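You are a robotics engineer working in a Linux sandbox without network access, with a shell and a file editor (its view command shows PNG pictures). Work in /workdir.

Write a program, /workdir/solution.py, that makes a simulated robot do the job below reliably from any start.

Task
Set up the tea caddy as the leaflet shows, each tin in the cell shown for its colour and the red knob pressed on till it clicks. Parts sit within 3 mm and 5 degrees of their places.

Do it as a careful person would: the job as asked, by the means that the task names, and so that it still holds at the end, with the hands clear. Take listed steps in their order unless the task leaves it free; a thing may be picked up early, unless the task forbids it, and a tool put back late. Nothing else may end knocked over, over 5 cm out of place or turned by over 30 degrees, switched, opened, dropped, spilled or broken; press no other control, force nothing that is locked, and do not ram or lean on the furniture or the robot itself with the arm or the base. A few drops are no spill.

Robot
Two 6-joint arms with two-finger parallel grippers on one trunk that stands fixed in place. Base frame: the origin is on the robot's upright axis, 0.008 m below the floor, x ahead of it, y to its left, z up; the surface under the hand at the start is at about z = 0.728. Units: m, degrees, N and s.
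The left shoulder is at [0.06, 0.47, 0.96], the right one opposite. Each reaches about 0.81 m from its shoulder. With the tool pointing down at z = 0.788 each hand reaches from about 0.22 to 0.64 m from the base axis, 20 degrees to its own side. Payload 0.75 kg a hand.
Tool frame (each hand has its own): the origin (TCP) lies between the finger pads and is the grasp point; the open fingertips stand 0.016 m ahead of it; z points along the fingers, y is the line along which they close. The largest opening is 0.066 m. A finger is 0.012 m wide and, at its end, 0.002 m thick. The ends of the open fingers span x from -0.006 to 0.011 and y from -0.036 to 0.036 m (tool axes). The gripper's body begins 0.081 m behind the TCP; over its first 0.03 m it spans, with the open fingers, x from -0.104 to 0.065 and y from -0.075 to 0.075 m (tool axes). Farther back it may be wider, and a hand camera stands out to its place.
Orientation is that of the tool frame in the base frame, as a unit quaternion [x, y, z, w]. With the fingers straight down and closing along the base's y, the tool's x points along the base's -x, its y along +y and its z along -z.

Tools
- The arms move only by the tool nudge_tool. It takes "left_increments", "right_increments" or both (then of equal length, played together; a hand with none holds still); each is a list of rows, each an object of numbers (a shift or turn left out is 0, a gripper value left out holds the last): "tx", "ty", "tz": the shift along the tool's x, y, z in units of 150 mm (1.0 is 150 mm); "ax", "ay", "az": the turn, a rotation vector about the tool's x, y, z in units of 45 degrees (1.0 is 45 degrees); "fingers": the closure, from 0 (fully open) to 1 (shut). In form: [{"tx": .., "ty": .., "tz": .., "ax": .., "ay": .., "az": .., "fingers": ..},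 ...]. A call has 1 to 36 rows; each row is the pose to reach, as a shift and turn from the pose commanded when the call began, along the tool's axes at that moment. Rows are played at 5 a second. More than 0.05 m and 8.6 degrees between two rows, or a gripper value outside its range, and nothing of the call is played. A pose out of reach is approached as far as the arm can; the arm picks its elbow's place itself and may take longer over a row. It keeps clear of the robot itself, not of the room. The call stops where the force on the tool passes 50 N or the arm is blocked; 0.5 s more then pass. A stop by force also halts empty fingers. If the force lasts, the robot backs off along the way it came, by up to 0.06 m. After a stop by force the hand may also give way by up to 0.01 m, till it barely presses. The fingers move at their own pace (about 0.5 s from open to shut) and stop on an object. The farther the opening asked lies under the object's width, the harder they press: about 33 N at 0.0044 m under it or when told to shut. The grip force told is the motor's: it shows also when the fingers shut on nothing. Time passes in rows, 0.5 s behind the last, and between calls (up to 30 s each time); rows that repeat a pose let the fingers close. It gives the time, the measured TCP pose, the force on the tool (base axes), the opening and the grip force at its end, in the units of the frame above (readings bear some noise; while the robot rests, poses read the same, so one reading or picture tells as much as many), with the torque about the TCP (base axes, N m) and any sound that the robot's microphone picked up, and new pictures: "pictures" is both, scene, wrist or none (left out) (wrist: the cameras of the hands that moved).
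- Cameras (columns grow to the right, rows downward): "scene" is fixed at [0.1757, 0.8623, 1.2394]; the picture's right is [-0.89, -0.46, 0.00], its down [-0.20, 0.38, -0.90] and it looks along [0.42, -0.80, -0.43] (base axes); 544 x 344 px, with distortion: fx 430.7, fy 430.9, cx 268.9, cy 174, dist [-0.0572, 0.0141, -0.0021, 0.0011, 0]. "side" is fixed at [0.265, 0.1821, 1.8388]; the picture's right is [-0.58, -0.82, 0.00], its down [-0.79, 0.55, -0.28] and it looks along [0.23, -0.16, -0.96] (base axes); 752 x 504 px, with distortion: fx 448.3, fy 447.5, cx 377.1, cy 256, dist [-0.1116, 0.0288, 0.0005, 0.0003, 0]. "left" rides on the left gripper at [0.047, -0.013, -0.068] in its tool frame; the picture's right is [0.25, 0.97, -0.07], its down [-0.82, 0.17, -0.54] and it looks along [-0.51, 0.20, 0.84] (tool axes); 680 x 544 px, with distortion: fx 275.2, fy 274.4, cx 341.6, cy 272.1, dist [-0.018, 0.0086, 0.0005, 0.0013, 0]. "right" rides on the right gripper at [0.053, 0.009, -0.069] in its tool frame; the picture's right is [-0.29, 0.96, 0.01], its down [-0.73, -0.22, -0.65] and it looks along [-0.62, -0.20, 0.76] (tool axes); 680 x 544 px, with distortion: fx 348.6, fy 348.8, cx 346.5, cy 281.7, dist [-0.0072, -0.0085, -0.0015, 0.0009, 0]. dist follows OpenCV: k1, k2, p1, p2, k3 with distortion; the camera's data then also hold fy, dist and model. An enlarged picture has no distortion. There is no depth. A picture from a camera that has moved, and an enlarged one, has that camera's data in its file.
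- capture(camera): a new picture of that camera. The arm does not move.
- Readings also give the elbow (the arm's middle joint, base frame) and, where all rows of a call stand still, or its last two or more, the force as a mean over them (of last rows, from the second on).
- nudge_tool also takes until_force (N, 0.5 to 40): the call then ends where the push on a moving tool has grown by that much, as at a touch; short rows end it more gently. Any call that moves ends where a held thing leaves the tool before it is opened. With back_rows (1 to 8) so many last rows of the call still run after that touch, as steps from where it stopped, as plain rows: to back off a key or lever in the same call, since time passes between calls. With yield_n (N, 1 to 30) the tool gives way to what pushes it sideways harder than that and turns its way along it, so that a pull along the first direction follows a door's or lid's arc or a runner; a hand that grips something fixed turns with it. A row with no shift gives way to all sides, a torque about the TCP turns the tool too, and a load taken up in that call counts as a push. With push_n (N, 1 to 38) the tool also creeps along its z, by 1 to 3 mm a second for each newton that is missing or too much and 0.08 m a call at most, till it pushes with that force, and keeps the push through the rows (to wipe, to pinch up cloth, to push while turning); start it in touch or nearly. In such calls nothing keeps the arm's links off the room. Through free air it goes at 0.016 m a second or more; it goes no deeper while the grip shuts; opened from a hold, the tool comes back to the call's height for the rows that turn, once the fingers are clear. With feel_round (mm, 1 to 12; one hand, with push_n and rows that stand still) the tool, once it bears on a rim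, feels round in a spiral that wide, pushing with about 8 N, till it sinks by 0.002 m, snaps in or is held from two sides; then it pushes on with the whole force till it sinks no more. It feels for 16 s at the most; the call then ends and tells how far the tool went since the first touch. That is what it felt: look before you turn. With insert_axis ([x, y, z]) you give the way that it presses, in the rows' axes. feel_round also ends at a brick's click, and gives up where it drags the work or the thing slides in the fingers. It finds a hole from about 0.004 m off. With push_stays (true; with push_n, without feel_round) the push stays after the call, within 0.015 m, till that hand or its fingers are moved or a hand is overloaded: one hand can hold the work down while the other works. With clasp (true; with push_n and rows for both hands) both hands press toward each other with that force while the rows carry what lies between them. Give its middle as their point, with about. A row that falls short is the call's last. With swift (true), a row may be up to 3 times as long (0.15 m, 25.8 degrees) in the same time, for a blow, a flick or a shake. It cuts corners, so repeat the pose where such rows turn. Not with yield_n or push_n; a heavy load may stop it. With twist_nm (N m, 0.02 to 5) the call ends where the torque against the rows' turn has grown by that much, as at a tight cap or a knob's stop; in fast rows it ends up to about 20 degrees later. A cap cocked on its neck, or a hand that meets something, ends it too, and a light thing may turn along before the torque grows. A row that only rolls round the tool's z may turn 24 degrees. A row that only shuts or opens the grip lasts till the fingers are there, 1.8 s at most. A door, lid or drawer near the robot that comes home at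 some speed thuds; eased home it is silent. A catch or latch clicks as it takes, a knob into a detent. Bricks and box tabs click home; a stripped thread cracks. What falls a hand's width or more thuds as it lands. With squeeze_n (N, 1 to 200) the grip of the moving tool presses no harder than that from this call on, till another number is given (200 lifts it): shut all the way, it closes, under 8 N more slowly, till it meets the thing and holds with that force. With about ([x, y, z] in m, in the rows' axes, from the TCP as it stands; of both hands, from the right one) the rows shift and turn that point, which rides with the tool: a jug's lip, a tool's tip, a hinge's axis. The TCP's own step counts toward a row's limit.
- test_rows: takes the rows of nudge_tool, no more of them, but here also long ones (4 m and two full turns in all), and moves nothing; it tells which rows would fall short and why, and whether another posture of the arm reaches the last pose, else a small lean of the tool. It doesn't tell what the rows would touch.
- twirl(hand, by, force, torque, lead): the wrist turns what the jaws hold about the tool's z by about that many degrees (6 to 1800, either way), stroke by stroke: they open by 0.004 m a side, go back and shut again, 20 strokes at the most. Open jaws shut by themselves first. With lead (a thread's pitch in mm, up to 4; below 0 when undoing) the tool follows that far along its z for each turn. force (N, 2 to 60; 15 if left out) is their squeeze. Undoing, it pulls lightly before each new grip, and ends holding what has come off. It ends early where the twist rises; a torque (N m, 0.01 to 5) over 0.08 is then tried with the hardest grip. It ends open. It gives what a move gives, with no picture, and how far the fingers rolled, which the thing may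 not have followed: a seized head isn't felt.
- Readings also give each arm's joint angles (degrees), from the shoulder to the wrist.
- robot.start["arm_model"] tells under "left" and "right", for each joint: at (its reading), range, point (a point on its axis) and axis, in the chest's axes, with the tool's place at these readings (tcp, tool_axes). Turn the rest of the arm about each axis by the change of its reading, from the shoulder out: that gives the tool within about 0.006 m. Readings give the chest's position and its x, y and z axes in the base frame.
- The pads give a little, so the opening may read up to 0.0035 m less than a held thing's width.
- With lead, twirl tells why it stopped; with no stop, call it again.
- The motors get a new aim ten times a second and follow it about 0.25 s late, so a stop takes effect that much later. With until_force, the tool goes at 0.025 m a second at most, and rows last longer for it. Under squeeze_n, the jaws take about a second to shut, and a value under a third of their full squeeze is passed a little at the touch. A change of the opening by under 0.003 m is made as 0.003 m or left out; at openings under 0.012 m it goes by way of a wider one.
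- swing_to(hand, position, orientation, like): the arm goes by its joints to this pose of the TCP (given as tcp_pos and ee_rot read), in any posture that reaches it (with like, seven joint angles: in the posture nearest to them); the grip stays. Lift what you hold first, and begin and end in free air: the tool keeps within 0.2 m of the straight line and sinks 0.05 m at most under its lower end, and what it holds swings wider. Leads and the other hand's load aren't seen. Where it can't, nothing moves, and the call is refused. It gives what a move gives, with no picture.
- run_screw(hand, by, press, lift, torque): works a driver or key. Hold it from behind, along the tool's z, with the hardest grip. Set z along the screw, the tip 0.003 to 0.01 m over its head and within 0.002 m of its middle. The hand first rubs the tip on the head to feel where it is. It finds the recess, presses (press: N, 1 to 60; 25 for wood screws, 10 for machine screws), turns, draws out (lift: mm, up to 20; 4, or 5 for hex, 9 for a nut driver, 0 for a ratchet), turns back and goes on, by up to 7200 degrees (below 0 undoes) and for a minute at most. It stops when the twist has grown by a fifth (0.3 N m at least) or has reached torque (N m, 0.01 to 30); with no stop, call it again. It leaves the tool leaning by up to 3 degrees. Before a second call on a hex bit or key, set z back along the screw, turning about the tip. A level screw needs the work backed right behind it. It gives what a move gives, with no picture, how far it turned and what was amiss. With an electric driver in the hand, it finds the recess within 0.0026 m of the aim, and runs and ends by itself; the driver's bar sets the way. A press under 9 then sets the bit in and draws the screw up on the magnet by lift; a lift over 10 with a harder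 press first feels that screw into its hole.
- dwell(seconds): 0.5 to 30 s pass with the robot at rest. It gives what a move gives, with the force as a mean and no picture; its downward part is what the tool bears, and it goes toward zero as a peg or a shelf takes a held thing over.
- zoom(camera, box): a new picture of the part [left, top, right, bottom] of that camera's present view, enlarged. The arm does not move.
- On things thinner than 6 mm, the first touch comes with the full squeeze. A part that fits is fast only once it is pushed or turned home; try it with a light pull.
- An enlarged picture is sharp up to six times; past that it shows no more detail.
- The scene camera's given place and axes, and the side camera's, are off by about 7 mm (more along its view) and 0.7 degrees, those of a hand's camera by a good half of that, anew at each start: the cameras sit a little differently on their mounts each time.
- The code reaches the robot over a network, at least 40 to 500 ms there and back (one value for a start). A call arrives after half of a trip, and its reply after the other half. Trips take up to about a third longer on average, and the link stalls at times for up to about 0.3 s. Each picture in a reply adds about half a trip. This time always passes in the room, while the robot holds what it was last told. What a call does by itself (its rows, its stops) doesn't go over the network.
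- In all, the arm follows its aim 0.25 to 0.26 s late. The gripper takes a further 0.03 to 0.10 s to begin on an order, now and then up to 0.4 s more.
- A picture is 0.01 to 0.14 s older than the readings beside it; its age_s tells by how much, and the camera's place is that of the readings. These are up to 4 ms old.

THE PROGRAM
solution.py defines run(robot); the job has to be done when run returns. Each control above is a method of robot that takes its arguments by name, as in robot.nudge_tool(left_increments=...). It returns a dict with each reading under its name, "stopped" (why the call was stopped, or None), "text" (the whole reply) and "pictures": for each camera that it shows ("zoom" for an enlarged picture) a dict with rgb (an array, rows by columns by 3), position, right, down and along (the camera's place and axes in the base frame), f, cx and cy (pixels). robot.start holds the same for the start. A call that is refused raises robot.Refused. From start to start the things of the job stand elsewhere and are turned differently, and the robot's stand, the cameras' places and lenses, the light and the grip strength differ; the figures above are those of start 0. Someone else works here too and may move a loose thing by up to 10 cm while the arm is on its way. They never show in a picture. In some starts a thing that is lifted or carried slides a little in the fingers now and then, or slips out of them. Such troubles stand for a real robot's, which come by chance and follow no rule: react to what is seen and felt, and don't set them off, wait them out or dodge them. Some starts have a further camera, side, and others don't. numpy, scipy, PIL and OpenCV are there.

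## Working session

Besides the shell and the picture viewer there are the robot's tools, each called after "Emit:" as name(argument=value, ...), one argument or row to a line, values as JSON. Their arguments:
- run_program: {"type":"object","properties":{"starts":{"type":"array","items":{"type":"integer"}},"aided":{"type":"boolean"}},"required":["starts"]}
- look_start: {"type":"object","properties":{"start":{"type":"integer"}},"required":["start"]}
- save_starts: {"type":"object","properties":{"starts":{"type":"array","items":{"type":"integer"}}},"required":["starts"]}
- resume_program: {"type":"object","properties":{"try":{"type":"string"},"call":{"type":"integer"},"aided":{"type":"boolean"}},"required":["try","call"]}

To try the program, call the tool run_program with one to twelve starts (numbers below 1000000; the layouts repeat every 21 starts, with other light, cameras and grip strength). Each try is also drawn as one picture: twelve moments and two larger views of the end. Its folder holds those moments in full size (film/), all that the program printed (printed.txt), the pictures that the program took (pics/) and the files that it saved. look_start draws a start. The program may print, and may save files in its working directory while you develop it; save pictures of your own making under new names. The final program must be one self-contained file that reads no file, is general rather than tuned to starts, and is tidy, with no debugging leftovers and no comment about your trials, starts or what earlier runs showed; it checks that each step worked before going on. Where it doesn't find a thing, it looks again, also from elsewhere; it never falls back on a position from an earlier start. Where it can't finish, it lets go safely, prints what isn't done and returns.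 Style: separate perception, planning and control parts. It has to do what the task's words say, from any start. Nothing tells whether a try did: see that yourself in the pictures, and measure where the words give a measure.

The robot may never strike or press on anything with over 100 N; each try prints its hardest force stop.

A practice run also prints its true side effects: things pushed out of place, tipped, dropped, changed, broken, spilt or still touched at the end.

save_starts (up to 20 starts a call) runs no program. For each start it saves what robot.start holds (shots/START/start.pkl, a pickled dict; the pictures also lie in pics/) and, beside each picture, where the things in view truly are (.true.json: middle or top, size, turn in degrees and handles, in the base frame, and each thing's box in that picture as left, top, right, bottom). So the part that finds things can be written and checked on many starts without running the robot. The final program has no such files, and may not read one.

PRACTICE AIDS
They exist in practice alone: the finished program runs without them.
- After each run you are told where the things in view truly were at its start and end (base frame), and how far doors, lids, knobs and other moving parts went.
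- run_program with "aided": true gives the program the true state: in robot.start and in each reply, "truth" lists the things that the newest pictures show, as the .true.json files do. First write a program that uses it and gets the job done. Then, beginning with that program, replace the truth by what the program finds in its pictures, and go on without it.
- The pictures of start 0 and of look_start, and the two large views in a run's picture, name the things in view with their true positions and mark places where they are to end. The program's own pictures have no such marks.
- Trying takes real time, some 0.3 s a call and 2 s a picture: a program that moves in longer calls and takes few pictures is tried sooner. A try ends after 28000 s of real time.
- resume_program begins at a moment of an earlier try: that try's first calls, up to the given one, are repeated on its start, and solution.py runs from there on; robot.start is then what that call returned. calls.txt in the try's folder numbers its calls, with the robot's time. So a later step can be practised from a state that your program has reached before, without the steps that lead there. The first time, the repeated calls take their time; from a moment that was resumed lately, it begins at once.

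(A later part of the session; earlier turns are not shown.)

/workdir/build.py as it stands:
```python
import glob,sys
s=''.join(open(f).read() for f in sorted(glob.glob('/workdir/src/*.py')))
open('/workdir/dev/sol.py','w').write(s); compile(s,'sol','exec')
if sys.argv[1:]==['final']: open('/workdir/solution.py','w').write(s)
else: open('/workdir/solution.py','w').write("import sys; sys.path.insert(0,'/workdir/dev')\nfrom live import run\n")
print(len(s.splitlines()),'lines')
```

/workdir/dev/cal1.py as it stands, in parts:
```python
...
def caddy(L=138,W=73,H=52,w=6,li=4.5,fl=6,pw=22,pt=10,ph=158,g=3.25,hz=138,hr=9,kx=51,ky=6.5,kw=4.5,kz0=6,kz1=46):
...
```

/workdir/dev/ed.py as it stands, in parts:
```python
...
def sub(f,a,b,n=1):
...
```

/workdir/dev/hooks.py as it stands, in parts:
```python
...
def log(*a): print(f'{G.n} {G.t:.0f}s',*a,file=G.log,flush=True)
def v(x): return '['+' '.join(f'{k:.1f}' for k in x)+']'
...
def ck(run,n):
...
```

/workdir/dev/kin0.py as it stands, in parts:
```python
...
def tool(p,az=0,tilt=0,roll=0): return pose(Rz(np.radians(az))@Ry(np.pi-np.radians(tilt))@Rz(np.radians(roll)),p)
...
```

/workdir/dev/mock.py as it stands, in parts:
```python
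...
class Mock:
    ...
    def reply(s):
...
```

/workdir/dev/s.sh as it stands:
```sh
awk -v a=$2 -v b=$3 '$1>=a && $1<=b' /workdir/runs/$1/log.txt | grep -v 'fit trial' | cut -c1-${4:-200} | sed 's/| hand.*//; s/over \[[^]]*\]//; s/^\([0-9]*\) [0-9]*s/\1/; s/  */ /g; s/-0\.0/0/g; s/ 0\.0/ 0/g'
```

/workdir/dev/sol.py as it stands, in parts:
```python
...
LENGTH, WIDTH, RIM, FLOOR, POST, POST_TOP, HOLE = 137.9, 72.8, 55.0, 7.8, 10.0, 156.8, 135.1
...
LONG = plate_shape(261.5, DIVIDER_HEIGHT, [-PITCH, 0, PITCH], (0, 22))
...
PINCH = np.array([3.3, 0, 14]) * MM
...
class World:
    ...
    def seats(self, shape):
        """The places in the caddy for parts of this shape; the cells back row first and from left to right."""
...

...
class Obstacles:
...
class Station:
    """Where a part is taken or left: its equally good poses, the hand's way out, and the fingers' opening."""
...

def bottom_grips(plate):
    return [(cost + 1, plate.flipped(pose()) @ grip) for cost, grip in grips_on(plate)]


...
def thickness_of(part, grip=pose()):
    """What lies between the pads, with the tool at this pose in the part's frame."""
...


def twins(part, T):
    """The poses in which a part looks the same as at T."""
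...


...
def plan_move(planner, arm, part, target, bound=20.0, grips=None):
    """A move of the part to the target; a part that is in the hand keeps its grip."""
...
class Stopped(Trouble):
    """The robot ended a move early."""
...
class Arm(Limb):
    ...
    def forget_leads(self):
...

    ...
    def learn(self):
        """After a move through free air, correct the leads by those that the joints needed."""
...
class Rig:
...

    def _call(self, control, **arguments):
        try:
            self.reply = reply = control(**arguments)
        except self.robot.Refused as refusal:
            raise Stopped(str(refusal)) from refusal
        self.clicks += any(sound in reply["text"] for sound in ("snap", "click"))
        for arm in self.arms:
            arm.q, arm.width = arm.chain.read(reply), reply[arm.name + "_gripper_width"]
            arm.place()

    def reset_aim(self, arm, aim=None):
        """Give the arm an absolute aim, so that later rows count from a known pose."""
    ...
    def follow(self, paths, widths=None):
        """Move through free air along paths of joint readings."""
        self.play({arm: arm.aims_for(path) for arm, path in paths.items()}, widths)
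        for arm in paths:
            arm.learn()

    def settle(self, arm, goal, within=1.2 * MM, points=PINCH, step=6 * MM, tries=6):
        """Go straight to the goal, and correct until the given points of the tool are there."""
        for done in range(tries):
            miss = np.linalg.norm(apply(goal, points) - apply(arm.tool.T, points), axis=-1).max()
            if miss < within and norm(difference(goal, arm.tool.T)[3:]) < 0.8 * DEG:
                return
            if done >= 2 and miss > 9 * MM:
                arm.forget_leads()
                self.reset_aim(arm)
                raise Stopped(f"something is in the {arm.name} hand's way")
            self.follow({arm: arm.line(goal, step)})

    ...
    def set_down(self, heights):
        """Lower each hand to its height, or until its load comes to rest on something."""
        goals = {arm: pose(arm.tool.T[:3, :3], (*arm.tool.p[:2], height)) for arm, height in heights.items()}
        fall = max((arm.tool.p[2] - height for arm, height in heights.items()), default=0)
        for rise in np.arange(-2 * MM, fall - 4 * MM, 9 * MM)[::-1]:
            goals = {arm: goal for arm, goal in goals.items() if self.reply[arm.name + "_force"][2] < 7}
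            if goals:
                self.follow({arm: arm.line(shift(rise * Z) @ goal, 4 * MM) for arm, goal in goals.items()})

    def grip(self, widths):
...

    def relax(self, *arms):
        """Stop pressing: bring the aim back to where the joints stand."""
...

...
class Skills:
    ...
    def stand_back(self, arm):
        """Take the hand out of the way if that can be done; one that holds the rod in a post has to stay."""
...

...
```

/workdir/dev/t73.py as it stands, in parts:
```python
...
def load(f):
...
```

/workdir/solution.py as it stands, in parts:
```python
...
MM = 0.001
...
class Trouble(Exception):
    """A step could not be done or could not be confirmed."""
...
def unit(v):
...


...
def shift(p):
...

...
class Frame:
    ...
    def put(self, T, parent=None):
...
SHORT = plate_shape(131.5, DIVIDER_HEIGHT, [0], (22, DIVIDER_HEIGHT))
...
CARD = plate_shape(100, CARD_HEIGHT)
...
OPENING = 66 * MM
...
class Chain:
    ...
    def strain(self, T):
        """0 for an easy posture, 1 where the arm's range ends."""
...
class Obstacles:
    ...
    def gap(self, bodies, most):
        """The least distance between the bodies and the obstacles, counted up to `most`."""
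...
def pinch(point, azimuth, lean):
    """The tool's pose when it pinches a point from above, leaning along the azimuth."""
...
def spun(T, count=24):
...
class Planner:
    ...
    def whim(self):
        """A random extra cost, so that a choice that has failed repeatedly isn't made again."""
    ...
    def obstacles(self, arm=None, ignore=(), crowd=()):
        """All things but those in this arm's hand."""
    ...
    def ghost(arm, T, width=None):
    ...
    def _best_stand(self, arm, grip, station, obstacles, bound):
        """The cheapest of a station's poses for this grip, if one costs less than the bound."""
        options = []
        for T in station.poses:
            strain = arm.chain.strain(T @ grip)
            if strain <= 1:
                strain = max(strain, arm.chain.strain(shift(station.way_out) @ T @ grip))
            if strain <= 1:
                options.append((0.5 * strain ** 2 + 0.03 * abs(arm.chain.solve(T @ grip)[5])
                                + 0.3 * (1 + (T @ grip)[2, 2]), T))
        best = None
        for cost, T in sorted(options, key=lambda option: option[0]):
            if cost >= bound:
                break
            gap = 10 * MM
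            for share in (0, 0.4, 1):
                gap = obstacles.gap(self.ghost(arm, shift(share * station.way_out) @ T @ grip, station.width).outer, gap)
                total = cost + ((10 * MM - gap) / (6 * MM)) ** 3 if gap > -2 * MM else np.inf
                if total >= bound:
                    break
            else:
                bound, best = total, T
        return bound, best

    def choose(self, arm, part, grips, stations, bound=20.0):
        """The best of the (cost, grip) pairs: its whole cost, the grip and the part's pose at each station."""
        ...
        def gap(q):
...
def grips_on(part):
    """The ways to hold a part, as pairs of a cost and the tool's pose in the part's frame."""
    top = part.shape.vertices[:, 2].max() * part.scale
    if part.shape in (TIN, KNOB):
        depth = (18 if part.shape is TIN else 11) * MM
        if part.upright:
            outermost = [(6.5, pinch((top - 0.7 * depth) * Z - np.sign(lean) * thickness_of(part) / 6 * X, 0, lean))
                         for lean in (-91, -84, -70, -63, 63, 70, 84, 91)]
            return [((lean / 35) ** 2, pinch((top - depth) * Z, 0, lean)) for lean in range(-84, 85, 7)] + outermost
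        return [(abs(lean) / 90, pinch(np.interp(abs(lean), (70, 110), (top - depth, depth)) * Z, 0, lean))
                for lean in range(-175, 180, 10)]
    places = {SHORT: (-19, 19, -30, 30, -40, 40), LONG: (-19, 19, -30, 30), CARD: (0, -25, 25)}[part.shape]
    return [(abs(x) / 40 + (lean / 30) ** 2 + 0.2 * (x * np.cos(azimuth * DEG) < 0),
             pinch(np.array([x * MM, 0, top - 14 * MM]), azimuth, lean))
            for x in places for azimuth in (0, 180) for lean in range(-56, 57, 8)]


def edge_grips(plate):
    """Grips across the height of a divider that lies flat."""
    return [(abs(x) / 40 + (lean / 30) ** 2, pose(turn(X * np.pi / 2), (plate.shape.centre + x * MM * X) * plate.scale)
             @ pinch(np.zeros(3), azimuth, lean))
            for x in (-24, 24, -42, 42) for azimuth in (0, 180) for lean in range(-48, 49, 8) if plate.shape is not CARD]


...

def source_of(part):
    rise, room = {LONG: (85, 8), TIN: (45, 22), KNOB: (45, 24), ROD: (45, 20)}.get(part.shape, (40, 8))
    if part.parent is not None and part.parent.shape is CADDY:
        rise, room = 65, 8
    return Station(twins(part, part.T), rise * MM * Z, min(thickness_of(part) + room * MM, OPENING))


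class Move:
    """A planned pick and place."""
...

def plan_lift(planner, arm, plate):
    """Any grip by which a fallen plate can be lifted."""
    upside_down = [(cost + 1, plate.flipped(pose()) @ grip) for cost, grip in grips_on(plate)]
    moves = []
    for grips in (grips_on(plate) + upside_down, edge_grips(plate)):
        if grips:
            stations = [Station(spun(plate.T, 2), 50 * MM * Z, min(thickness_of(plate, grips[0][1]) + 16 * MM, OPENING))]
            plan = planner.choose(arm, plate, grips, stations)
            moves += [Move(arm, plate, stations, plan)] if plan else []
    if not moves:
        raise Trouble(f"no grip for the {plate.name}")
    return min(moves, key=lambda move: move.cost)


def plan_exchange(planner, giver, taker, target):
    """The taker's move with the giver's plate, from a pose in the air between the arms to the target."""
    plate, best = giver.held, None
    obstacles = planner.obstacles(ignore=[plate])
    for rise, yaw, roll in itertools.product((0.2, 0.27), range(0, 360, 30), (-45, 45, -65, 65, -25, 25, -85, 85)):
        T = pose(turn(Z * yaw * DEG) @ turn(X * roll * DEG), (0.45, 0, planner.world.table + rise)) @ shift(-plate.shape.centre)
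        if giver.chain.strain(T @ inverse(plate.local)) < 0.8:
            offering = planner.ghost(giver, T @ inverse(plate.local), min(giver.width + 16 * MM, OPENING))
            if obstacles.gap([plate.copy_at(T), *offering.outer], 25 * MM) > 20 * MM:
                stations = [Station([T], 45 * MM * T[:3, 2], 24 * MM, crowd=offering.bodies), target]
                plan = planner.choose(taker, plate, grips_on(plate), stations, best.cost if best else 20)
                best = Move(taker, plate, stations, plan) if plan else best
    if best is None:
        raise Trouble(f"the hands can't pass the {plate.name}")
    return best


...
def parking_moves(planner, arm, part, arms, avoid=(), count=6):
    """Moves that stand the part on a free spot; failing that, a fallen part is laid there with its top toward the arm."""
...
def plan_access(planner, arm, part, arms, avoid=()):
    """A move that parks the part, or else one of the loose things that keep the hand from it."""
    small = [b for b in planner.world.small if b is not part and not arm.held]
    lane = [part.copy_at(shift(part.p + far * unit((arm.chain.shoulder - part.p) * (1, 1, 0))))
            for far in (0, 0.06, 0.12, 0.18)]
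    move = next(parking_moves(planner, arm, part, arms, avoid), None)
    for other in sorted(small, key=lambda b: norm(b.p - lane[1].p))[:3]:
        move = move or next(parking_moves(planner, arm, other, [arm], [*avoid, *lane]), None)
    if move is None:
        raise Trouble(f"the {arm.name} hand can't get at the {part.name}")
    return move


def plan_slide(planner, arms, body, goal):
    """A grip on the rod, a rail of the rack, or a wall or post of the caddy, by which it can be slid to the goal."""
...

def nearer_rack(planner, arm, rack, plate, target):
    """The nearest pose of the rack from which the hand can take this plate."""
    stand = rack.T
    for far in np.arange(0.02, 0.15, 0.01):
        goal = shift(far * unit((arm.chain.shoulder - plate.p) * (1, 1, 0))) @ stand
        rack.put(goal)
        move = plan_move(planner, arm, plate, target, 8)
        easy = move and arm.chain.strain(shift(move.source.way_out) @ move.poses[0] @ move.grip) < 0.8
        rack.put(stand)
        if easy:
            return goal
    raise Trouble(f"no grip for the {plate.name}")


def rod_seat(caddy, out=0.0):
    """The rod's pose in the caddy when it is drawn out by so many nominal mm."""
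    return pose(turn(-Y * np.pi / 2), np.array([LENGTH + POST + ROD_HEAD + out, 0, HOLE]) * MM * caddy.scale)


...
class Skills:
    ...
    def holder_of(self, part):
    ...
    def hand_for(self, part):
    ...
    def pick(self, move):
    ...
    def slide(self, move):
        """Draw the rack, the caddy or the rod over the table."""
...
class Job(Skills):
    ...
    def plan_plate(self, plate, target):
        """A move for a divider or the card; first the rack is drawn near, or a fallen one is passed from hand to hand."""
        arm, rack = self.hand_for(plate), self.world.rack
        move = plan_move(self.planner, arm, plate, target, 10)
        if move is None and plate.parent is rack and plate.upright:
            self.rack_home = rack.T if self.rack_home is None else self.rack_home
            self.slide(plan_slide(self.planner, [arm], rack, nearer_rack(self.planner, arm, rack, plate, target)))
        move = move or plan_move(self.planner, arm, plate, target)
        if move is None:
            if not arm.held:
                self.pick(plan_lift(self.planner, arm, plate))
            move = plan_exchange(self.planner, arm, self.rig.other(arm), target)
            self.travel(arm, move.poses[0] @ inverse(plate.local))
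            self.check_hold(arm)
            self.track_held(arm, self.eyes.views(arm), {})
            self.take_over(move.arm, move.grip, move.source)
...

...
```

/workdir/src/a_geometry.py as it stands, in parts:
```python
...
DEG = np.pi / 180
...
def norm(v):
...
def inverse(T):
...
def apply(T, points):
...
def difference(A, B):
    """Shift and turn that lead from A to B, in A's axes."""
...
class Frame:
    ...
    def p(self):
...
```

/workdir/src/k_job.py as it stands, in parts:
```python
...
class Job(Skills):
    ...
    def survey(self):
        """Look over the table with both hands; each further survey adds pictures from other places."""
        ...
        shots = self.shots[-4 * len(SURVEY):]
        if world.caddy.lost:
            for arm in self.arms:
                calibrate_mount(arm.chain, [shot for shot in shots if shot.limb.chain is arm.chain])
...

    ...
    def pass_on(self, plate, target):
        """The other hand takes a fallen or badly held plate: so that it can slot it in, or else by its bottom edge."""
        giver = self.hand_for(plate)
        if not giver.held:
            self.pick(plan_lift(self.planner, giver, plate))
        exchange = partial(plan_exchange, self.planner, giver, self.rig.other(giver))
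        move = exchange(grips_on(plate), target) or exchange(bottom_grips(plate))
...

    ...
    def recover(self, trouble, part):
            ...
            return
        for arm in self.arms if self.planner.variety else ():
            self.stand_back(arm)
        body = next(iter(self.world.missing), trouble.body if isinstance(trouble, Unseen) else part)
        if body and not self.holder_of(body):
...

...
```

```bash
cd /workdir && grep -n "PRINT\|CHECKPOINT\|DROP\|JUDGE" runs/042_start281/log.txt | tail -45 | cut -c1-170; ls runs/042_start281/ck_* | tail -5; cat dev/live.py
```

```text
32:35 78s CHECKPOINT 1
103:79 152s TESTDROP ['short', 'withdraw', 0.95] [488.0 426.9 772.9]
106:81 155s PRINT 81 Trouble: TEST. move_by<withdraw<fetch<slot_in
170:137 231s CHECKPOINT 2
210:175 280s CHECKPOINT 3
249:210 323s CHECKPOINT 4
268:221 344s TESTDROP ['long', 'travel', 0.33] [494.3 353.8 1120.9]
272:223 347s PRINT 223 Trouble: TEST. travel<hover<fetch<slot_in
351:288 457s CHECKPOINT 5
415:342 535s CHECKPOINT 6
416:343 536s CHECKPOINT 7
519:429 683s CHECKPOINT 8
540:445 714s PRINT 445 Trouble: DROP play<follow<travel<hover<fetch<l
597:484 774s TESTDROP ['red tin', 'withdraw', 0.95] [630.2 -180.2 788.1]
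600:486 777s PRINT 486 Trouble: TEST. move_by<withdraw<fetch<park<plan
626:503 806s PRINT 503 Trouble: DROP play<follow<move_by<withdraw<fet
682:540 862s TESTDROP ['white tin', 'travel', 0.34] [549.8 -281.1 881.6]
686:542 865s PRINT 542 Trouble: TEST. travel<hover<fetch<park<plan_sma
717:564 900s PRINT 564 Trouble: DROP play<follow<settle<park<plan_sma
743:580 929s TESTDROP ['knob', 'travel', 0.16] [547.9 -157.9 845.2]
747:582 932s PRINT 582 Trouble: TEST. travel<hover<fetch<park<plan_sma
863:669 1057s PRINT 669 Trouble: DROP play<follow<move_by<withdraw<fet
944:725 1156s PRINT 725 Trouble: the green tin isn't where it was expected. track<park<plan_small<lower_tin<
1096:836 1300s PRINT 836 Trouble: no grip for the purple tin. plan_small<lower_tin<stand_in
1240:940 1435s PRINT 940 Trouble: no grip for the purple tin. plan_small<lower_tin<stand_in
1244:942 1440s JUDGE caddy true [0.2 -0.3 0.2] belief [0.0 0.0 0.0]
1245:942 1440s JUDGE short divider true [-0.3 0.3 -0.1] belief [0.4 -0.1 -0.8]
1246:942 1440s JUDGE short divider true [0.2 -0.2 -0.1] belief [-0.8 0.1 -0.7]
1247:942 1440s JUDGE short divider true [-0.3 0.4 -0.1] belief [0.1 0.1 -0.6]
1248:942 1440s JUDGE long divider true [0.2 -0.2 -0.1] belief [-0.1 -0.7 -1.1]
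1249:942 1440s JUDGE card true [-1.3 0.1 -0.1] belief [-1.0 2.0 -0.9]
1250:942 1440s JUDGE orange tin true [-0.3 -0.1 -1.3] belief [-0.4 -0.2 0.0]
runs/042_start281/ck_456.6_288.pkl
runs/042_start281/ck_534.6_342.pkl
runs/042_start281/ck_535.8_343.pkl
runs/042_start281/ck_683.4_429.pkl
runs/042_start281/ck_77.6_35.pkl
from hooks import *
for n in ['survey','carry','slot_in','stand_in','park','slide','watch','thread_rod','fit_knob','touch','take','let_go','review','recover','check_tins','slip_on','lay_down','squeeze_handle','give_up']: announce(n)
def where(e): return '<'.join(f.name for f in traceback.extract_tb(e.__traceback__)[::-1] if 'sol.py' in f.filename and f.name!='attempt')
_ca=sol.calibrate_arms
def ca(chains,shots,w): pickle.dump((shots,),open('shots.pkl','wb')); return _ca(chains,shots,w)
sol.calibrate_arms=ca
def pr(s):
    e=sys.exc_info()[1]; s=re.sub(r'stopped in row.*left the tool.*','DROP',s); s=f'{G.n} {s[:90]} '+(where(e)[:32] if e and s[0]=='T' else ''); log('PRINT',s); print(s.replace("isn't where it was expected","unseen").replace('Trouble: the','').replace('Trouble: ',''),end='| ')
sol.print=pr
def a_gone(eyes,r,c,views,bodies,update=False):
    if r or update: log('  gone',[b.name for b in r],'of',len(bodies))
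    if r and G.pics and views: pickle.dump((views,bodies,eyes.world),open(f'gone_{G.n:04d}.pkl','wb')); mont([draw(x,bodies=eyes.world.known) for x in views],min(len(views),3),f'gone_{G.n:04d}.jpg')
wrapm(Eyes,'gone',a_gone)
wrapm(Search,'accept',lambda s,r,c,b:log('  found',b.name,v(b.p/MM),v(rotvec(b.T[:3,:3])/DEG)))
wrapm(Job,'leave_seated',lambda j,r,c,m,*a:log('SEATED',m.part.name,v(r/U)))
import os,json,re
CFG=json.load(open('/workdir/dev/plan.json')).get((re.findall(r'start(\d+)',os.getcwd()) or [''])[-1],{})
_follow=Rig.follow
def follow(rig,paths,widths=None):
    st=[f.name for f in traceback.extract_stack()]
    for arm,path in paths.items():
        for d in CFG.get('drop',[]):
            if arm.held and d[0] in arm.held.name and d[1] in st:
                CFG['drop'].remove(d); _follow(rig,{arm:path[:max(1,int(len(path)*d[2]))]}); log('TESTDROP',d,v(arm.held.middle/MM))
                rig.grip({arm:min(arm.width+.012,.066)}); rig.grip({arm:0}); raise Stopped('TEST')
    for d in CFG.get('drop',[]):
        if d[0]=='caddy' and st[-2]=='carry':
            d[3]-=1
            if d[3]<0:
                CFG['drop'].remove(d); _follow(rig,{a:p[:max(1,int(len(p)*d[2]))] for a,p in paths.items()}); arm=getattr(rig,d[1]); log('TESTDROP',d)
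                rig.grip({arm:.03}); rig.grip({arm:0}); raise Stopped('TEST')
    _follow(rig,paths,widths)
Rig.follow=follow
def a_locate(s,r,c,b):
    if G.pics and G.n>40: pickle.dump((s.views,b,s.world,c),open(f'loc_{G.n:04d}.pkl','wb')); mont([draw(x,bodies=[b],scene=s.world.known) for x in s.views],3,f'loc_{G.n:04d}.jpg')
wrapm(Search,'locate',a_locate,lambda s,b:b.T)
def run(robot):
    P,job,step=begin(robot); mock=type(robot).__name__=='Mock'
    try:
        if step==0: job.attempt(job.survey)
        if step<=1: job.plan=[(n,getattr(a,'func',a).__name__,getattr(a,'args',()),p) for n,a,p in job.steps()]
        for k in range(max(step,1),len(job.plan)+1):
            if k not in CFG.get('steps',[k]): continue
            if not mock and k>step: job.rig._call(P.dwell,seconds=.5); checkpoint(job,k)
            n,a,args,p=job.plan[k-1]; job.attempt(partial(getattr(job,a),*args),p)
        print('DONE',G.n,end=' ')
    except Trouble as e: print('GAVE UP',end=' '); job.give_up()
    except Exception as e: log(traceback.format_exc()); print('CRASH',traceback.format_exc()[-400:])
    if not mock: pickle.dump(job.world,open('world.pkl','wb'))
    if G.truth and not mock:
        try: judge(robot,job.world)
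        except Exception as e: print('nojudge',repr(e)[:60])
def judge(robot,w):
    tr={}
    for c in robot.start['pictures']:
        for t in robot.capture(camera=c).get('truth',[]): tr[t['name']+str(t['centre'])]=t
    nm=lambda n:{'tea caddy':'caddy','tea menu card':'card','caddy handle':'rod','handle knob':'knob'}.get(n,NAMES.get(n.split()[0],'')+' tin' if 'tin' in n else n)
    B=[b for b in w.group(w.caddy) if any(nm(t['name'])==b.name for t in tr.values())]
    Q=np.array([min((np.array(t['centre']) for t in tr.values() if nm(t['name'])==b.name),key=lambda c:norm(c-b.middle)) for b in B])
    P=apply(inverse(w.caddy.T),[b.middle for b in B]); p,q=P-P.mean(0),Q-Q.mean(0)
    a=np.arctan2(np.cross(q,p)[:,2].sum(),(q*p)[:,:2].sum()); L=q@turn(Z*a).T; ref=[k for k,b in enumerate(B) if b.shape in(CADDY,SHORT,LONG)]
    W=np.array([min((apply(T,b.shape.centre*b.scale) for T in w.seats(b.shape)),key=lambda c:norm(c-m),default=m) for b,m in zip(B,P)])
    L+=(W-L)[ref].mean(0); T=[k for k,b in enumerate(B) if b.shape is TIN]
    for k,b in enumerate(B): log('JUDGE',b.name,'true',v((L-W)[k]/MM),'belief',v((P-W)[k]/MM))
    e=np.linalg.norm((L-W)[:,:2],axis=1)/MM; print(f'JUDGE n={len(B)} worst {B[e.argmax()].name} {e.max():.1f}',end=' ')
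    if T: print('tinbelief %.1f'%np.linalg.norm((L-P)[T,:2]/MM,axis=1).max())
```

```bash
cd /workdir && python3 build.py && cp bak/solution_036.py solution.py && cd dev && cat > t80.py <<'E'
from hooks import *
job=ck('042_start281',429); w=pickle.load(open('../runs/042_start281/world.pkl','rb'))
for b in w.things: print(b.name,v(b.middle/MM),v(b.T[:3,2]),b.lost)
job.world=job.planner.world=w; t=w.tins['purple']; arm=job.right
ob=job.planner.obstacles(None,(t,)); st=source_of(t); R=[]
for c,g in grips_on(t):
    for T in st.poses:
        s=max(arm.chain.strain(T@g),arm.chain.strain(shift(st.way_out)@T@g))
        if s<1.3: R.append((ob.gap(job.planner.ghost(arm,T@g,st.width).outer,.01)/MM,s,v((T@g)[:3,2]),v((T@g)[:3,1])))
for r in sorted(R)[::-1][:12]: print(r)
print(w.scale,arm.chain.shoulder)
E
python3 t80.py
```

```text
2928 lines
caddy [303.3 15.7 789.8] [0.0 -0.0 1.0] False
rack [550.4 411.8 722.1] [0.0 -0.0 1.0] False
short divider [296.5 -51.1 739.2] [0.0 -0.0 1.0] False
short divider [297.2 16.5 739.4] [0.0 0.0 1.0] False
short divider [297.8 82.2 739.5] [0.0 -0.0 1.0] False
long divider [296.4 15.8 739.0] [-0.0 -0.0 1.0] False
card [376.9 16.0 798.1] [0.0 0.0 1.0] False
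rod [467.5 133.8 733.4] [0.1 1.0 -0.0] False
rod's rest [467.0 139.9 721.5] [-0.0 0.0 1.0] False
red tin [459.3 -140.4 753.3] [0.0 -0.0 1.0] False
orange tin [331.1 115.6 762.3] [0.0 -0.0 1.0] False
yellow tin [427.7 -368.8 754.0] [-0.0 -0.0 1.0] False
green tin [541.6 -400.0 754.7] [-0.0 -0.0 1.0] False
teal tin [430.7 -251.0 753.8] [0.0 0.0 1.0] False
purple tin [699.6 -189.8 730.1] [-0.5 0.9 -0.0] False
white tin [482.3 -501.8 753.5] [-0.0 0.0 1.0] False
black tin [605.1 -505.6 753.2] [0.0 -0.0 1.0] False
knob [319.2 -220.7 720.5] [0.0 -0.0 1.0] False
(0.8739391833036958, np.float64(1.0961740565389593), '[0.4 0.3 -0.9]', '[-0.8 -0.4 -0.5]')
(0.8739217387848663, 1.0972829882818476, '[0.4 0.3 -0.9]', '[0.8 0.4 0.5]')
(-0.5201868302041612, 1.1777939768261276, '[0.6 -0.1 -0.8]', '[0.8 0.4 0.5]')
(-0.5202325594776402, 1.245905154609516, '[0.6 -0.1 -0.8]', '[-0.8 -0.4 -0.5]')
(-4.700012052015756, np.float64(1.0167893992956585), '[0.6 0.6 -0.5]', '[-0.4 -0.2 -0.9]')
(-4.776477348059416, np.float64(1.0797360338180813), '[0.6 0.6 -0.5]', '[0.4 0.2 0.9]')
(-4.981166683137417, np.float64(0.8083153070595896), '[0.9 0.2 -0.5]', '[0.4 0.2 0.9]')
(-5.060020469935145, np.float64(0.7804787789707024), '[0.9 0.2 -0.5]', '[-0.4 -0.2 -0.9]')
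(-5.934940779522724, np.float64(0.7440306620277253), '[0.6 0.4 -0.7]', '[-0.6 -0.4 -0.7]')
(-5.934953517002128, np.float64(0.7781886127632601), '[0.6 0.4 -0.7]', '[0.6 0.4 0.7]')
(-5.98152426408094, np.float64(1.284946217952482), '[0.7 0.3 -0.7]', '[0.6 0.4 0.7]')
(-5.98152654370443, np.float64(1.2856667355073794), '[0.7 0.3 -0.7]', '[-0.6 -0.4 -0.7]')
1.022947185421998 [ 0.1 -0.5  1. ]
```

```bash
cd /workdir && cat dev/ed.py && cat > /tmp/e1.py <<'E'
from dev.ed import *
sub('i_control','''    def _call(self, control, **arguments):''','''    def bears(self, arm):
        """Whether the hand or its load rests on something."""
        return self.reply[arm.name + "_force"][2] > 7

    def _call(self, control, **arguments):''')
sub('i_control','''        for arm in paths:
            arm.learn()
''','''        for arm in paths:
            if not self.bears(arm):
                arm.learn()
''')
sub('i_control','''        """Go straight to the goal, and correct until the given points of the tool are there."""
        for done in range(tries):
            miss = np.linalg.norm(apply(goal, points) - apply(arm.tool.T, points), axis=-1).max()
            if miss < within and norm(difference(goal, arm.tool.T)[3:]) < 0.8 * DEG:
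                return
            if done >= 2 and miss > 9 * MM:
                arm.forget_leads()
                self.reset_aim(arm)
                raise Stopped(f"something is in the {arm.name} hand's way")
''','''        """Go straight to the goal, and correct until the given points of the tool are there or it touches down."""
        for done in range(tries):
            miss = np.linalg.norm(apply(goal, points) - apply(arm.tool.T, points), axis=-1).max()
            touching = done and self.bears(arm)
            if (done >= 2 or touching) and miss > 9 * MM:
                arm.forget_leads()
                self.reset_aim(arm)
                raise Stopped(f"something is in the {arm.name} hand's way")
            if touching:
                return self.relax(arm)
            if miss < within and norm(difference(goal, arm.tool.T)[3:]) < 0.8 * DEG:
                return
''')
sub('i_control','''if self.reply[arm.name + "_force"][2] < 7}''','''if not self.bears(arm)}''')
E
PYTHONPATH=. python3 /tmp/e1.py; bash dev/s.sh 042_start273 218 236 150; cat dev/t77.out
```

```text
import glob
def _f(f,a):
    f='/workdir/'+(f if '.' in f else 'src/'+f+'.py')
    if a not in open(f).read():
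        c=[g for g in glob.glob('/workdir/src/*.py') if a in open(g).read()]
        if len(c)==1 and 'src/' in f: return c[0]
        print('!! NOT FOUND',f,repr(a[:70])); return None
    return f
def sub(f,a,b,n=1):
    f=_f(f,a)
    if f: s=open(f).read(); open(f,'w').write(s.replace(a,b) if n==0 else s.replace(a,b,n))
def cut(f,a,b,new=''):
    f=_f(f,a)
    if f:
        s=open(f).read(); i=s.index(a); j=len(s) if b is None else s.find(b,i)
        if j<0: print('!! END NOT FOUND',f,repr(b[:70])); open('/tmp/lost_edit.txt','w').write(new)
        else: open(f,'w').write(s[:i]+new+s[j:])
def app(f,s): open('/workdir/'+f,'a').write(s)
218 . travel l 16 [517.4 326.7 866.1] w 13.2 F [2.7 -0.9 -1.4]
219 fit size_up | long divider 96 0.80 [-0.4 0.1 0.6 0.3 0 0.3] 
219 settle 0 [-1.1 1.9 -0.6] [0.3 0.3 -0.1]
220 . settle l 10 [518.7 323.4 818.3] w 13.2 F [0.1 1.0 1.7]
221 . settle l 2 [518.2 324.3 816.8] w 13.2 F [0.5 -0.2 1.8]
221 settle 2 [-0.2 -0.6 0.3] [-0.1 0 0.3]
222 fit reach_for | long divider 96 0.80 [0 -0.1 0.1 0 0 -0.1] 
223 . settle l 7 [520.1 325.1 784.8] w 13.2 F [-0.5 0 4.7]
224 . settle l 2 [520.7 324.7 784.6] w 13.2 F [-1.7 -0.5 8.2]
225 . settle l 2 [521.0 324.8 784.5] w 13.2 F [-1.6 0.5 9.8]
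226 . settle l 2 [521.2 324.7 784.5] w 13.2 F [-0.2 -0.3 9.8]
227 . settle l 2 [521.5 325.1 784.7] w 13.2 F [-2.5 0.9 11.0]
228 . settle l 2 [521.5 325.1 784.7] w 13.2 F [-1.0 1.4 12.3]
228 settle 6 [3.0 0.2 3.1] [-0.5 0 -0.1]
229 fit reach_for | long divider 103 0.80 [-0.1 -0.1 0 0.1 0 0] 
230 . settle l 2 [521.6 324.6 784.6] w 13.2 F [-2.1 2.2 15.5]
231 . settle l 2 [521.6 324.5 784.6] w 13.2 F [0.9 1.8 14.4]
232 . settle l 2 [521.4 324.6 784.6] w 13.2 F [-1.3 1.4 17.9]
233 . settle l 2 [521.5 324.6 784.6] w 13.2 F [0.1 1.2 16.5]
234 . settle l 2 [521.2 324.7 784.6] w 13.2 F [-0.8 1.5 19.3]
235 . settle l 2 [521.9 324.6 784.5] w 13.2 F [2.0 0.1 17.9]
235 settle 6 [3.3 -0.4 2.9] [-0.7 -0.3 0]
235 TAKE left long divider
236 . grip l 2 [521.1 324.6 784.4] w 4.4 F [-0.1 1.1 20.2]
15 [('red tin', 7)] orange 0.004
```

```bash
cd /workdir/dev && cat > t81.py <<'E'
from hooks import *
import re
for run in sys.argv[1:]:
    n=[int(l.split()[0]) for l in open(f'../runs/{run}/log.txt') if 'CHECKPOINT 4' in l][0]
    job=ck(run,n); w=job.world; p=w.long
    tg=Station(twins(p,w.caddy.T@w.seats(LONG)[0]),(POST_TOP*w.scale+12)*MM*Z,thickness_of(p)+8*MM)
    m=plan_move(job.planner,job.left,p,tg,10)
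    if not m: print(run,None); continue
    g=job.planner.ghost(job.left,m.poses[0]@m.grip,m.source.width)
    print(run,'%.3f cost %.1f'%(w.scale,m.cost),v(apply(m.grip,PINCH)/MM),v(m.grip[:3,2]),'card',v((inverse(p.T)@w.card.T)[:3,3]/MM),[(b.name,[round(Obstacles([b],0).gap([o],.03)/MM,1) for o in g.outer[:3]]) for b in (w.card,p)])
E
python3 t81.py 042_start273 041_start252 041_start264 039_start237 041_start257 041_start267 041_start261 041_start266 041_start269 041_start271 039_start232 039_start233
```

```text
042_start273 1.061 cost 5.4 [-19.0 0.0 32.7] [-0.0 0.0 -1.0] card [-0.6 42.4 -0.2] [('card', [-0.1, 30.0, 7.2]), ('long divider', [30.0, 4.2, 4.2])]
041_start252 1.059 cost 5.7 [-19.0 0.0 32.6] [-0.0 0.0 -1.0] card [-0.0 42.3 0.1] [('card', [-0.3, 30.0, 6.9]), ('long divider', [30.0, 4.2, 4.2])]
041_start264 1.065 cost 6.3 [-19.0 0.0 32.9] [-0.0 0.0 -1.0] card [-0.2 42.7 -0.0] [('card', [-0.6, 30.0, 7.4]), ('long divider', [30.0, 4.2, 4.2])]
039_start237 0.965 cost 2.0 [-19.0 0.0 28.5] [0.1 0.0 -1.0] card [-0.1 38.7 -0.5] [('card', [3.7, 3.9, 30.0]), ('long divider', [30.0, 4.0, 4.0])]
041_start257 1.005 cost 1.9 [-19.0 0.0 30.2] [-0.0 0.0 -1.0] card [-3.9 40.1 0.0] [('card', [3.6, 5.1, 30.0]), ('long divider', [30.0, 4.2, 4.2])]
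041_start267 1.054 cost 4.9 [-19.0 0.0 32.4] [-0.0 0.0 -1.0] card [-0.2 42.1 -0.1] [('card', [0.3, 30.0, 7.0]), ('long divider', [30.0, 4.2, 4.2])]
041_start261 1.049 cost 4.6 [-19.0 0.0 32.1] [-0.0 0.0 -1.0] card [-0.3 42.1 -0.3] [('card', [0.8, 7.0, 30.0]), ('long divider', [30.0, 4.2, 4.2])]
041_start266 0.953 cost 1.9 [-19.0 0.0 27.9] [0.1 0.0 -1.0] card [0.2 38.6 -0.2] [('card', [4.4, 3.8, 30.0]), ('long divider', [30.0, 3.9, 3.9])]
041_start269 0.981 cost 1.7 [-19.0 0.0 29.2] [0.0 0.0 -1.0] card [-0.3 39.4 -0.4] [('card', [5.7, 30.0, 4.4]), ('long divider', [30.0, 4.2, 4.2])]
041_start271 0.933 cost 2.7 [-19.0 0.0 27.1] [0.1 0.0 -1.0] card [-0.2 37.4 -0.2] [('card', [5.8, 30.0, 2.6]), ('long divider', [30.0, 3.9, 3.9])]
039_start232 1.058 cost 5.6 [30.0 0.0 32.6] [-0.5 0.0 -0.8] card [-0.7 42.2 -0.1] [('card', [1.6, 6.8, 30.0]), ('long divider', [10.9, 4.2, 4.2])]
039_start233 1.017 cost 2.3 [-19.0 0.0 30.7] [-0.0 0.0 -1.0] card [-0.2 40.7 -0.3] [('card', [3.0, 30.0, 5.4]), ('long divider', [30.0, 4.2, 4.2])]
```

```bash
cd /workdir && bash dev/s.sh 039_start237 220 230 150 | grep -v '\. settle'; bash dev/s.sh 041_start257 220 228 150| grep -v '\. settle';  bash dev/s.sh 041_start264 203 212 150| grep -v '\. settle'; bash dev/s.sh 041_start267 196 201 150| grep -v '\. settle'; ls runs/039_start237/fit_022*
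```

```text
220 settle 1 [-0.5 0.1 -0.8] [0.0 0 -0.1]
226 settle 6 [1.1 -1.5 2.3] [0.2 0 0]
227 fit reach_for | long divider 37 0.56 [-0.3 0.1 -0.1 0 0 0.2] 
227 fit reach_for | long divider 47 0.60 [-1.3 -2.4 0.4 -4.7 0 0.4] 
220 settle 1 [0.5 -0.7 -0.8] [0.0 -0.1 0.2]
221 fit reach_for | long divider 144 0.80 [-0.2 -0.6 -0.2 -2.4 0 0] 
227 settle 6 [3.5 -1.1 4.7] [1.0 0 0]
227 TAKE left long divider
228 . grip l 2 [607.1 413.0 778.5] w 4.3 F [-3.2 0.4 12.4]
207 settle 6 [1.7 -1.3 1.6] [-0.4 -0.3 0.1]
208 fit reach_for | long divider 57 0.81 [0.2 -0.1 -0.2 0.1 0 0] 
200 settle 6 [2.1 -0.4 1.4] [-0.3 -0.4 -0.1]
200 TAKE left long divider
201 . grip l 2 [505.4 252.1 767.6] w 4.2 F [1.0 0 10.6]
runs/039_start237/fit_0227.jpg
```

```bash
cd /workdir && cat > /tmp/e2.py <<'E'
from dev.ed import *
cut('h_planning','''    places = {SHORT: (-19, 19''','''

def bottom_grips''','''    places = {SHORT: [(19, 14, 0.5), (30, 14, 0.75), (40, 14, 1)], CARD: [(0, 14, 0), (25, 14, 0.6)],
              LONG: [(19, 14, 0.5), (30, 14, 0.75), (19, 9, 1.2), (85, 14, 6)]}[part.shape]
    return [(cost + (lean / 30) ** 2 + 0.2 * (x * np.cos(azimuth * DEG) < 0),
             pinch(np.array([x * MM, 0, top - depth * MM]), azimuth, lean))
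            for aside, depth, cost in places for x in sorted({-aside, aside}) for azimuth in (0, 180) for lean in range(-56, 57, 8)]
''')
cut('h_planning','''def plan_lift(''','''def plan_exchange''','''def plan_lift(planner, arms, plate):
    """Any grip by which a fallen plate can be lifted, with nothing else between the fingers."""
    best = None
    for arm, grips, T in itertools.product(arms, (grips_on(plate) + bottom_grips(plate), edge_grips(plate)), spun(plate.T, 2)):
        if grips:
            stations = [Station([T], 50 * MM * Z, min(thickness_of(plate, grips[0][1]) + room * MM, OPENING)) for room in (14, 4)]
            plan = planner.choose(arm, plate, grips, stations, best.cost if best else 24)
            best = Move(arm, plate, stations, plan) if plan else best
    if best is None:
        raise Trouble(f"no grip for the {plate.name}")
    return best


''')
sub('h_planning','for x in (-24, 24, -42, 42) for azimuth','for x in (-24, 24, -42, 42, -56, 56) for azimuth')
cut('h_planning','''def nearer_rack(''','''def rod_seat''','''def plan_rack_near(planner, arm, plate, target):
    """The shortest slide of the rack after which the hand can take this plate, if there is one."""
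    rack, stand = planner.world.rack, planner.world.rack.T
    for far in np.arange(0.02, 0.15, 0.01):
        goal = shift(far * unit((arm.chain.shoulder - plate.p) * (1, 1, 0))) @ stand
        rack.put(goal)
        move = plan_move(planner, arm, plate, target, 8)
        easy = move and arm.chain.strain(shift(move.source.way_out) @ move.poses[0] @ move.grip) < 0.8
        rack.put(stand)
        if easy:
            with contextlib.suppress(Trouble):
                return plan_slide(planner, [arm], rack, goal)
    return None


''')
sub('k_job','''        if move is None and plate.parent is rack and plate.upright:
            self.rack_home = rack.T if self.rack_home is None else self.rack_home
            self.slide(plan_slide(self.planner, [arm], rack, nearer_rack(self.planner, arm, rack, plate, target)))
''','''        drawing = not move and plate.parent is rack and plate.upright and plan_rack_near(self.planner, arm, plate, target)
        if drawing:
            self.rack_home = rack.T if self.rack_home is None else self.rack_home
            self.slide(drawing)
''')
sub('k_job','''        giver = self.hand_for(plate)
        if not giver.held:
            self.pick(plan_lift(self.planner, giver, plate))
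''','''        if not self.holder_of(plate):
            self.pick(plan_lift(self.planner, self.arms, plate))
        giver = self.holder_of(plate)
''')
sub('h_planning','''        options = []
        for T in station.poses:
            strain = arm.chain.strain(T @ grip)
            if strain <= 1:
                strain = max(strain, arm.chain.strain(shift(station.way_out) @ T @ grip))
            if strain <= 1:
''','''        options, most = [], 1 + 0.06 * self.variety
        for T in station.poses:
            strain = arm.chain.strain(T @ grip)
            if strain <= most:
                strain = max(strain, arm.chain.strain(shift(station.way_out) @ T @ grip))
            if strain <= most:
''')
sub('h_planning','def source_of(part):','def source_of(part, ignore=()):')
sub('h_planning','min(thickness_of(part) + room * MM, OPENING))\n\n\nclass Move','min(thickness_of(part) + room * MM, OPENING), ignore)\n\n\nclass Move')
sub('h_planning','''    for other in sorted(small, key=lambda b: norm(b.p - lane[1].p))[:3]:
        move = move or next(parking_moves(planner, arm, other, [arm], [*avoid, *lane]), None)
''','''    if not move and planner.choose(arm, part, grips_on(part), [source_of(part, small)]):
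        for other in sorted(small, key=lambda b: norm(b.p - lane[1].p) + 0.1 * planner.whim())[:3]:
            move = move or next(parking_moves(planner, arm, other, [arm], [*avoid, *lane]), None)
''')
E
PYTHONPATH=. python3 /tmp/e2.py; python3 build.py && cp bak/solution_036.py solution.py; cd dev; cat > t82.py <<'E'
from hooks import *
def end(run):
    f=sorted(glob.glob(f'../runs/{run}/ck_*'),key=lambda f:int(f.split('_')[-1][:-4]))[-1]
    job=pickle.load(open(f,'rb'))[0]; w=pickle.load(open(f'../runs/{run}/world.pkl','rb')); job.world=job.planner.world=w; return job,w
if __name__=='__main__':
    job,w=end('042_start281')
    for k in range(4):
        job.planner.variety=k; t0=time.time()
        try: m=plan_access(job.planner,job.right,w.tins['purple'],[job.right]); print(k,m.part.name,m.cost,time.time()-t0)
        except Trouble as e: print(k,e,time.time()-t0)
    for r in ('042_start277','042_start280'):
        job,w=end(r); job.planner.variety=0
        for p in w.plates:
            if p.parent is not w.caddy:
                t0=time.time()
                try: m=plan_lift(job.planner,job.arms,p); s=(m.arm.name,round(m.cost,1),v(apply(m.grip,PINCH)/MM),v(m.grip[:3,2]))
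                except Trouble as e: s=e
                print(r,p.name,v((inverse(w.rack.T)@p.T)[:3,3]/MM),v((inverse(w.rack.T)@p.T)[:3,2]),s,round(time.time()-t0,1))
E
python3 t82.py; cat t77.out
```

```text
2940 lines
0 the right hand can't get at the purple tin 1.357407569885254
1 the right hand can't get at the purple tin 1.5089809894561768
2 purple tin 6.091352552402307 0.6867773532867432
3 purple tin 11.742726280870805 0.31536149978637695
042_start277 short divider [25.7 -87.6 31.5] [-0.0 0.9 0.3] ('left', np.float64(1.7), '[58.7 0.0 23.1]', '[-0.1 1.0 -0.0]') 0.5
042_start277 short divider [0.0 -41.7 8.6] [0.0 0.0 1.0] ('left', np.float64(7.0), '[30.0 0.0 32.1]', '[-0.5 0.0 -0.8]') 1.0
042_start277 short divider [0.1 0.3 8.5] [0.0 0.0 1.0] ('left', np.float64(1.1), '[19.0 0.0 32.1]', '[0.0 0.0 -1.0]') 0.3
042_start277 long divider [0.0 42.1 8.6] [-0.0 0.0 1.0] ('left', np.float64(2.7), '[19.0 0.0 37.1]', '[0.0 0.0 -1.0]') 0.5
042_start277 card [0.2 84.1 8.4] [-0.0 0.0 1.0] ('left', np.float64(0.1), '[0.0 0.0 106.6]', '[0.0 0.0 -1.0]') 0.0
042_start280 long divider [-0.3 50.1 21.7] [-0.0 -0.0 1.0] ('left', np.float64(6.1), '[85.0 0.0 26.7]', '[0.0 0.0 -1.0]') 0.6
042_start280 card [-1.0 74.1 7.2] [0.0 -0.0 1.0] ('left', np.float64(0.1), '[0.0 0.0 92.3]', '[0.0 0.0 -1.0]') 0.0
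15 [('red tin', 7)] orange 0.004
```

```bash
cd /workdir && cat > /tmp/e3.py <<'E'
from dev.ed import *
sub('k_job','''        if world.caddy.lost:
            for arm''','''        if world.caddy.lost and not self.surveyed:
            for arm''')
sub('k_job','''        for arm in self.arms if self.planner.variety else ():
            self.stand_back(arm)
''','''        if self.world.missing and self.planner.variety and not any(arm.held for arm in self.arms):
            return self.survey()
        for arm in self.arms if self.planner.variety else ():
            self.stand_back(arm)
''')
E
PYTHONPATH=. python3 /tmp/e3.py; grep -n "PRINT\|CHECKPOINT 1[5-9]\|DROP" runs/042_start273/log.txt | tail -12 | cut -c1-170
```

```text
920:762 1364s CHECKPOINT 15
928:770 1376s CHECKPOINT 16
946:783 1401s TESTDROP ['rod', 'withdraw', 0.95] [406.4 20.4 786.1]
949:785 1404s PRINT 785 Trouble: TEST. move_by<withdraw<fetch<thread_ro
1097:914 1573s PRINT 914 Trouble: the rod doesn't go in. lead_through<thread_rod
1211:1017 1692s PRINT 1017 Trouble: the rod doesn't go in. lead_through<thread_rod
1337:1135 1862s CHECKPOINT 17
1357:1149 1888s TESTDROP ['knob', 'travel', 0.28] [497.9 -154.6 787.5]
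1360:1151 1892s PRINT 1151 Trouble: TEST. travel<hover<fetch<park<plan_sma
1375:1161 1912s PRINT 1161 Trouble: the knob lies another way round. size_up<reach_for<pick<fetch<par
1477:1233 2048s CHECKPOINT 18
1484:1240 2064s CHECKPOINT 19
```

```bash
cd /workdir && bash dev/s.sh 042_start273 786 860 170 | grep -v '\. settle'
```

```text
786 . travel r 18 [341.5 -329.6 1054.5] w 0 F [3.3 0.6 1.0]
786 WATCH left
787 . travel l 8 [327.2 78.9 1021.8] w 66.0 F [-1.6 3.3 -1.4]
788 WATCH left
789 . travel l 8 [432.0 117.1 1021.3] w 66.0 F [-4.5 3.7 -2.2]
790 WATCH left
791 . travel l 23 [309.5 -5.0 1019.0] w 66.0 F [2.6 -4.7 0.6]
792 gone [] of 1
792 found rod [345.0 -152.5 752.8] [-52.6 83.1 48.8]
792 THREAD_ROD
793 . travel r 25 [398.3 -44.4 800.0] w 36.8 F [-4.5 -2.7 0.4]
794 fit size_up | rod 129 0.82 [5.4 -4.9 4.4 -0.4 1.0 0] 
796 settle 2 [0.2 0.4 -0.6] [0.1 -0.2 0.1]
797 fit size_up | rod 107 0.81 [0.4 0.3 1.0 -0.1 -0.1 0] 
797 settle 0 [-0.9 -0.3 -0.7] [0.1 -0.1 0]
798 settle 1 [-1.8 -0.7 0.1] [0.2 0 0]
799 fit reach_for | rod 107 0.82 [0.1 -0.1 0 0 -0.1 0] 
800 settle 1 [-0.7 -0.3 -0.1] [0.2 -0.1 -0.3]
800 TAKE right rod
801 . grip r 2 [401.3 -38.0 762.5] w 16.0 F [-1.8 -2.0 2.3]
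802 . move_by r 6 [401.2 -38.1 798.1] w 16.0 F [0.0 -0.1 -2.8]
803 . travel r 17 [276.4 -375.7 887.0] w 16.0 F [2.0 1.2 -1.5]
803 WATCH left
804 . travel l 20 [421.3 0.8 941.8] w 66.0 F [1.0 0.2 0.3]
807 fit track_held | caddy 113 0.62 [1.7 1.7 -0.1 0 0 1.1] | rod 67 0.48 [1.2 -2.1 2.0 -0.9 -1.7 -0.1] 
807 fit track_held | caddy 112 0.65 [1.3 0.9 0.2 0 0 0.7] | rod 68 0.44 [-8.6 -4.7 12.5 -1.8 1.2 -0.3] 
809 settle 2 [-0.3 -1.0 1.3] [-0.4 -0.1 -0.4]
812 fit track_held | caddy 112 0.65 [0.0 0.1 0 0 0 0] | rod 71 0.51 [-0.7 -0.2 -0.4 0.1 -0.3 0.1] 
812 fit track_held | caddy 114 0.66 [0.2 0.1 -0.1 0 0 0.1] | rod 70 0.51 [-2.0 -0.6 -2.3 0 -0.1 0.2] 
815 settle 3 [-0.1 0.2 -0.6] [0.2 0.1 0.1]
816 . feed r 2 [283.4 -346.8 887.8] w 16.0 F [-0.6 -0.5 -3.9]
817 . feed r 3 [284.0 -344.2 886.0] w 16.0 F [-2.8 -5.6 -0.7]
818 . feed r 2 [284.4 -344.1 885.7] w 16.0 F [1.2 -5.2 -1.5]
819 . feed r 2 [284.6 -344.4 886.2] w 16.0 F [0.4 -4.9 -2.9]
820 . feed r 2 [284.5 -344.4 886.3] w 16.0 F [-0.9 -5.6 -1.2]
821 . feed r 2 [284.5 -344.3 886.3] w 16.0 F [-1.0 -5.4 -1.6]
822 . feed r 2 [283.6 -344.1 886.0] w 16.0 F [1.3 -8.1 -2.0]
822 feed 7 [0.7 -16.7 -3.9]
823 . ease r 3 [284.4 -344.2 885.9] w 16.0 F [1.2 -0.5 -2.5]
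826 fit track_held | caddy 116 0.64 [0.3 0.4 0 0 0 0.2] | rod 69 0.55 [-2.1 0.1 0.2 0.1 0.9 0.1] 
826 fit track_held | caddy 112 0.64 [0.4 0.3 -0.3 0 0 0.2] | rod 69 0.42 [-2.6 -0.1 0.7 0 1.0 0.1] 
832 settle 6 [0.6 0 3.1] [-0.3 0.4 -0.1]
833 . feed r 2 [284.8 -345.1 887.4] w 16.0 F [-3.1 -0.4 -1.3]
834 . feed r 3 [286.5 -343.8 885.8] w 16.0 F [-2.9 -6.9 -0.4]
835 . feed r 2 [286.4 -343.9 885.8] w 16.0 F [0.2 -5.2 -1.6]
836 . feed r 2 [287.0 -343.7 886.3] w 16.0 F [1.5 -3.4 -1.5]
837 . feed r 2 [286.2 -343.7 886.1] w 16.0 F [0.3 -7.3 -1.4]
837 feed 5 [-1.4 -16.1 -4.3]
838 . ease r 3 [286.3 -343.7 886.1] w 16.0 F [0.1 -0.4 -0.8]
841 fit track_held | caddy 109 0.62 [0 0.1 0 0 0 0.1] | rod 69 0.58 [-1.5 -0.2 0 -0.1 0.7 0] 
841 fit track_held | caddy 113 0.63 [-0.1 0 -0.3 0 0 0] | rod 68 0.51 [-2.0 -0.3 -3.5 -0.1 0.8 0] 
842 settle 1 [0 -0.4 0.6] [0.2 0.1 0]
843 . feed r 2 [287.0 -345.3 888.6] w 16.0 F [0.1 -0.8 -1.8]
844 . feed r 3 [287.7 -343.2 885.9] w 16.0 F [-3.3 -6.5 -0.6]
845 . feed r 2 [287.4 -343.3 885.6] w 16.0 F [-0.4 -4.2 -1.2]
846 . feed r 2 [286.8 -343.1 886.0] w 16.0 F [-0.2 -4.6 -4.4]
847 . feed r 2 [286.6 -343.1 886.3] w 16.0 F [0.9 -6.2 -1.5]
848 . feed r 2 [287.8 -343.1 886.1] w 16.0 F [-0.2 -3.7 -2.3]
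849 . feed r 2 [286.8 -342.7 886.1] w 16.0 F [-0.1 -8.0 -2.1]
849 feed 7 [-2.0 -15.4 -4.2]
850 . ease r 3 [286.7 -342.9 886.0] w 16.0 F [0.4 -0.2 -1.2]
853 fit track_held | caddy 104 0.60 [-0.1 0.2 0 0 0 0] | rod 69 0.51 [-1.5 -0.6 -0.3 -0.3 0.7 -0.1] 
853 fit track_held | caddy 103 0.62 [0.2 0.1 -0.2 0 0 0.1] | rod 69 0.44 [-2.1 -0.8 2.4 -0.4 0.9 -0.1] 
854 settle 1 [1.0 0 0.3] [0 0.1 0.2]
855 . feed r 2 [285.3 -344.5 888.7] w 16.0 F [-0.2 -1.0 -2.6]
856 . feed r 3 [287.3 -342.6 886.7] w 16.0 F [-3.4 -4.7 -1.9]
857 . feed r 2 [286.4 -342.7 886.3] w 16.0 F [0.5 -4.8 -2.3]
858 . feed r 2 [286.3 -342.6 886.8] w 16.0 F [2.8 -3.6 -0.7]
859 . feed r 2 [286.2 -342.6 886.8] w 16.0 F [0.4 -6.8 -2.0]
860 . feed r 2 [286.0 -342.6 886.2] w 16.0 F [-1.9 -5.0 -1.1]
```

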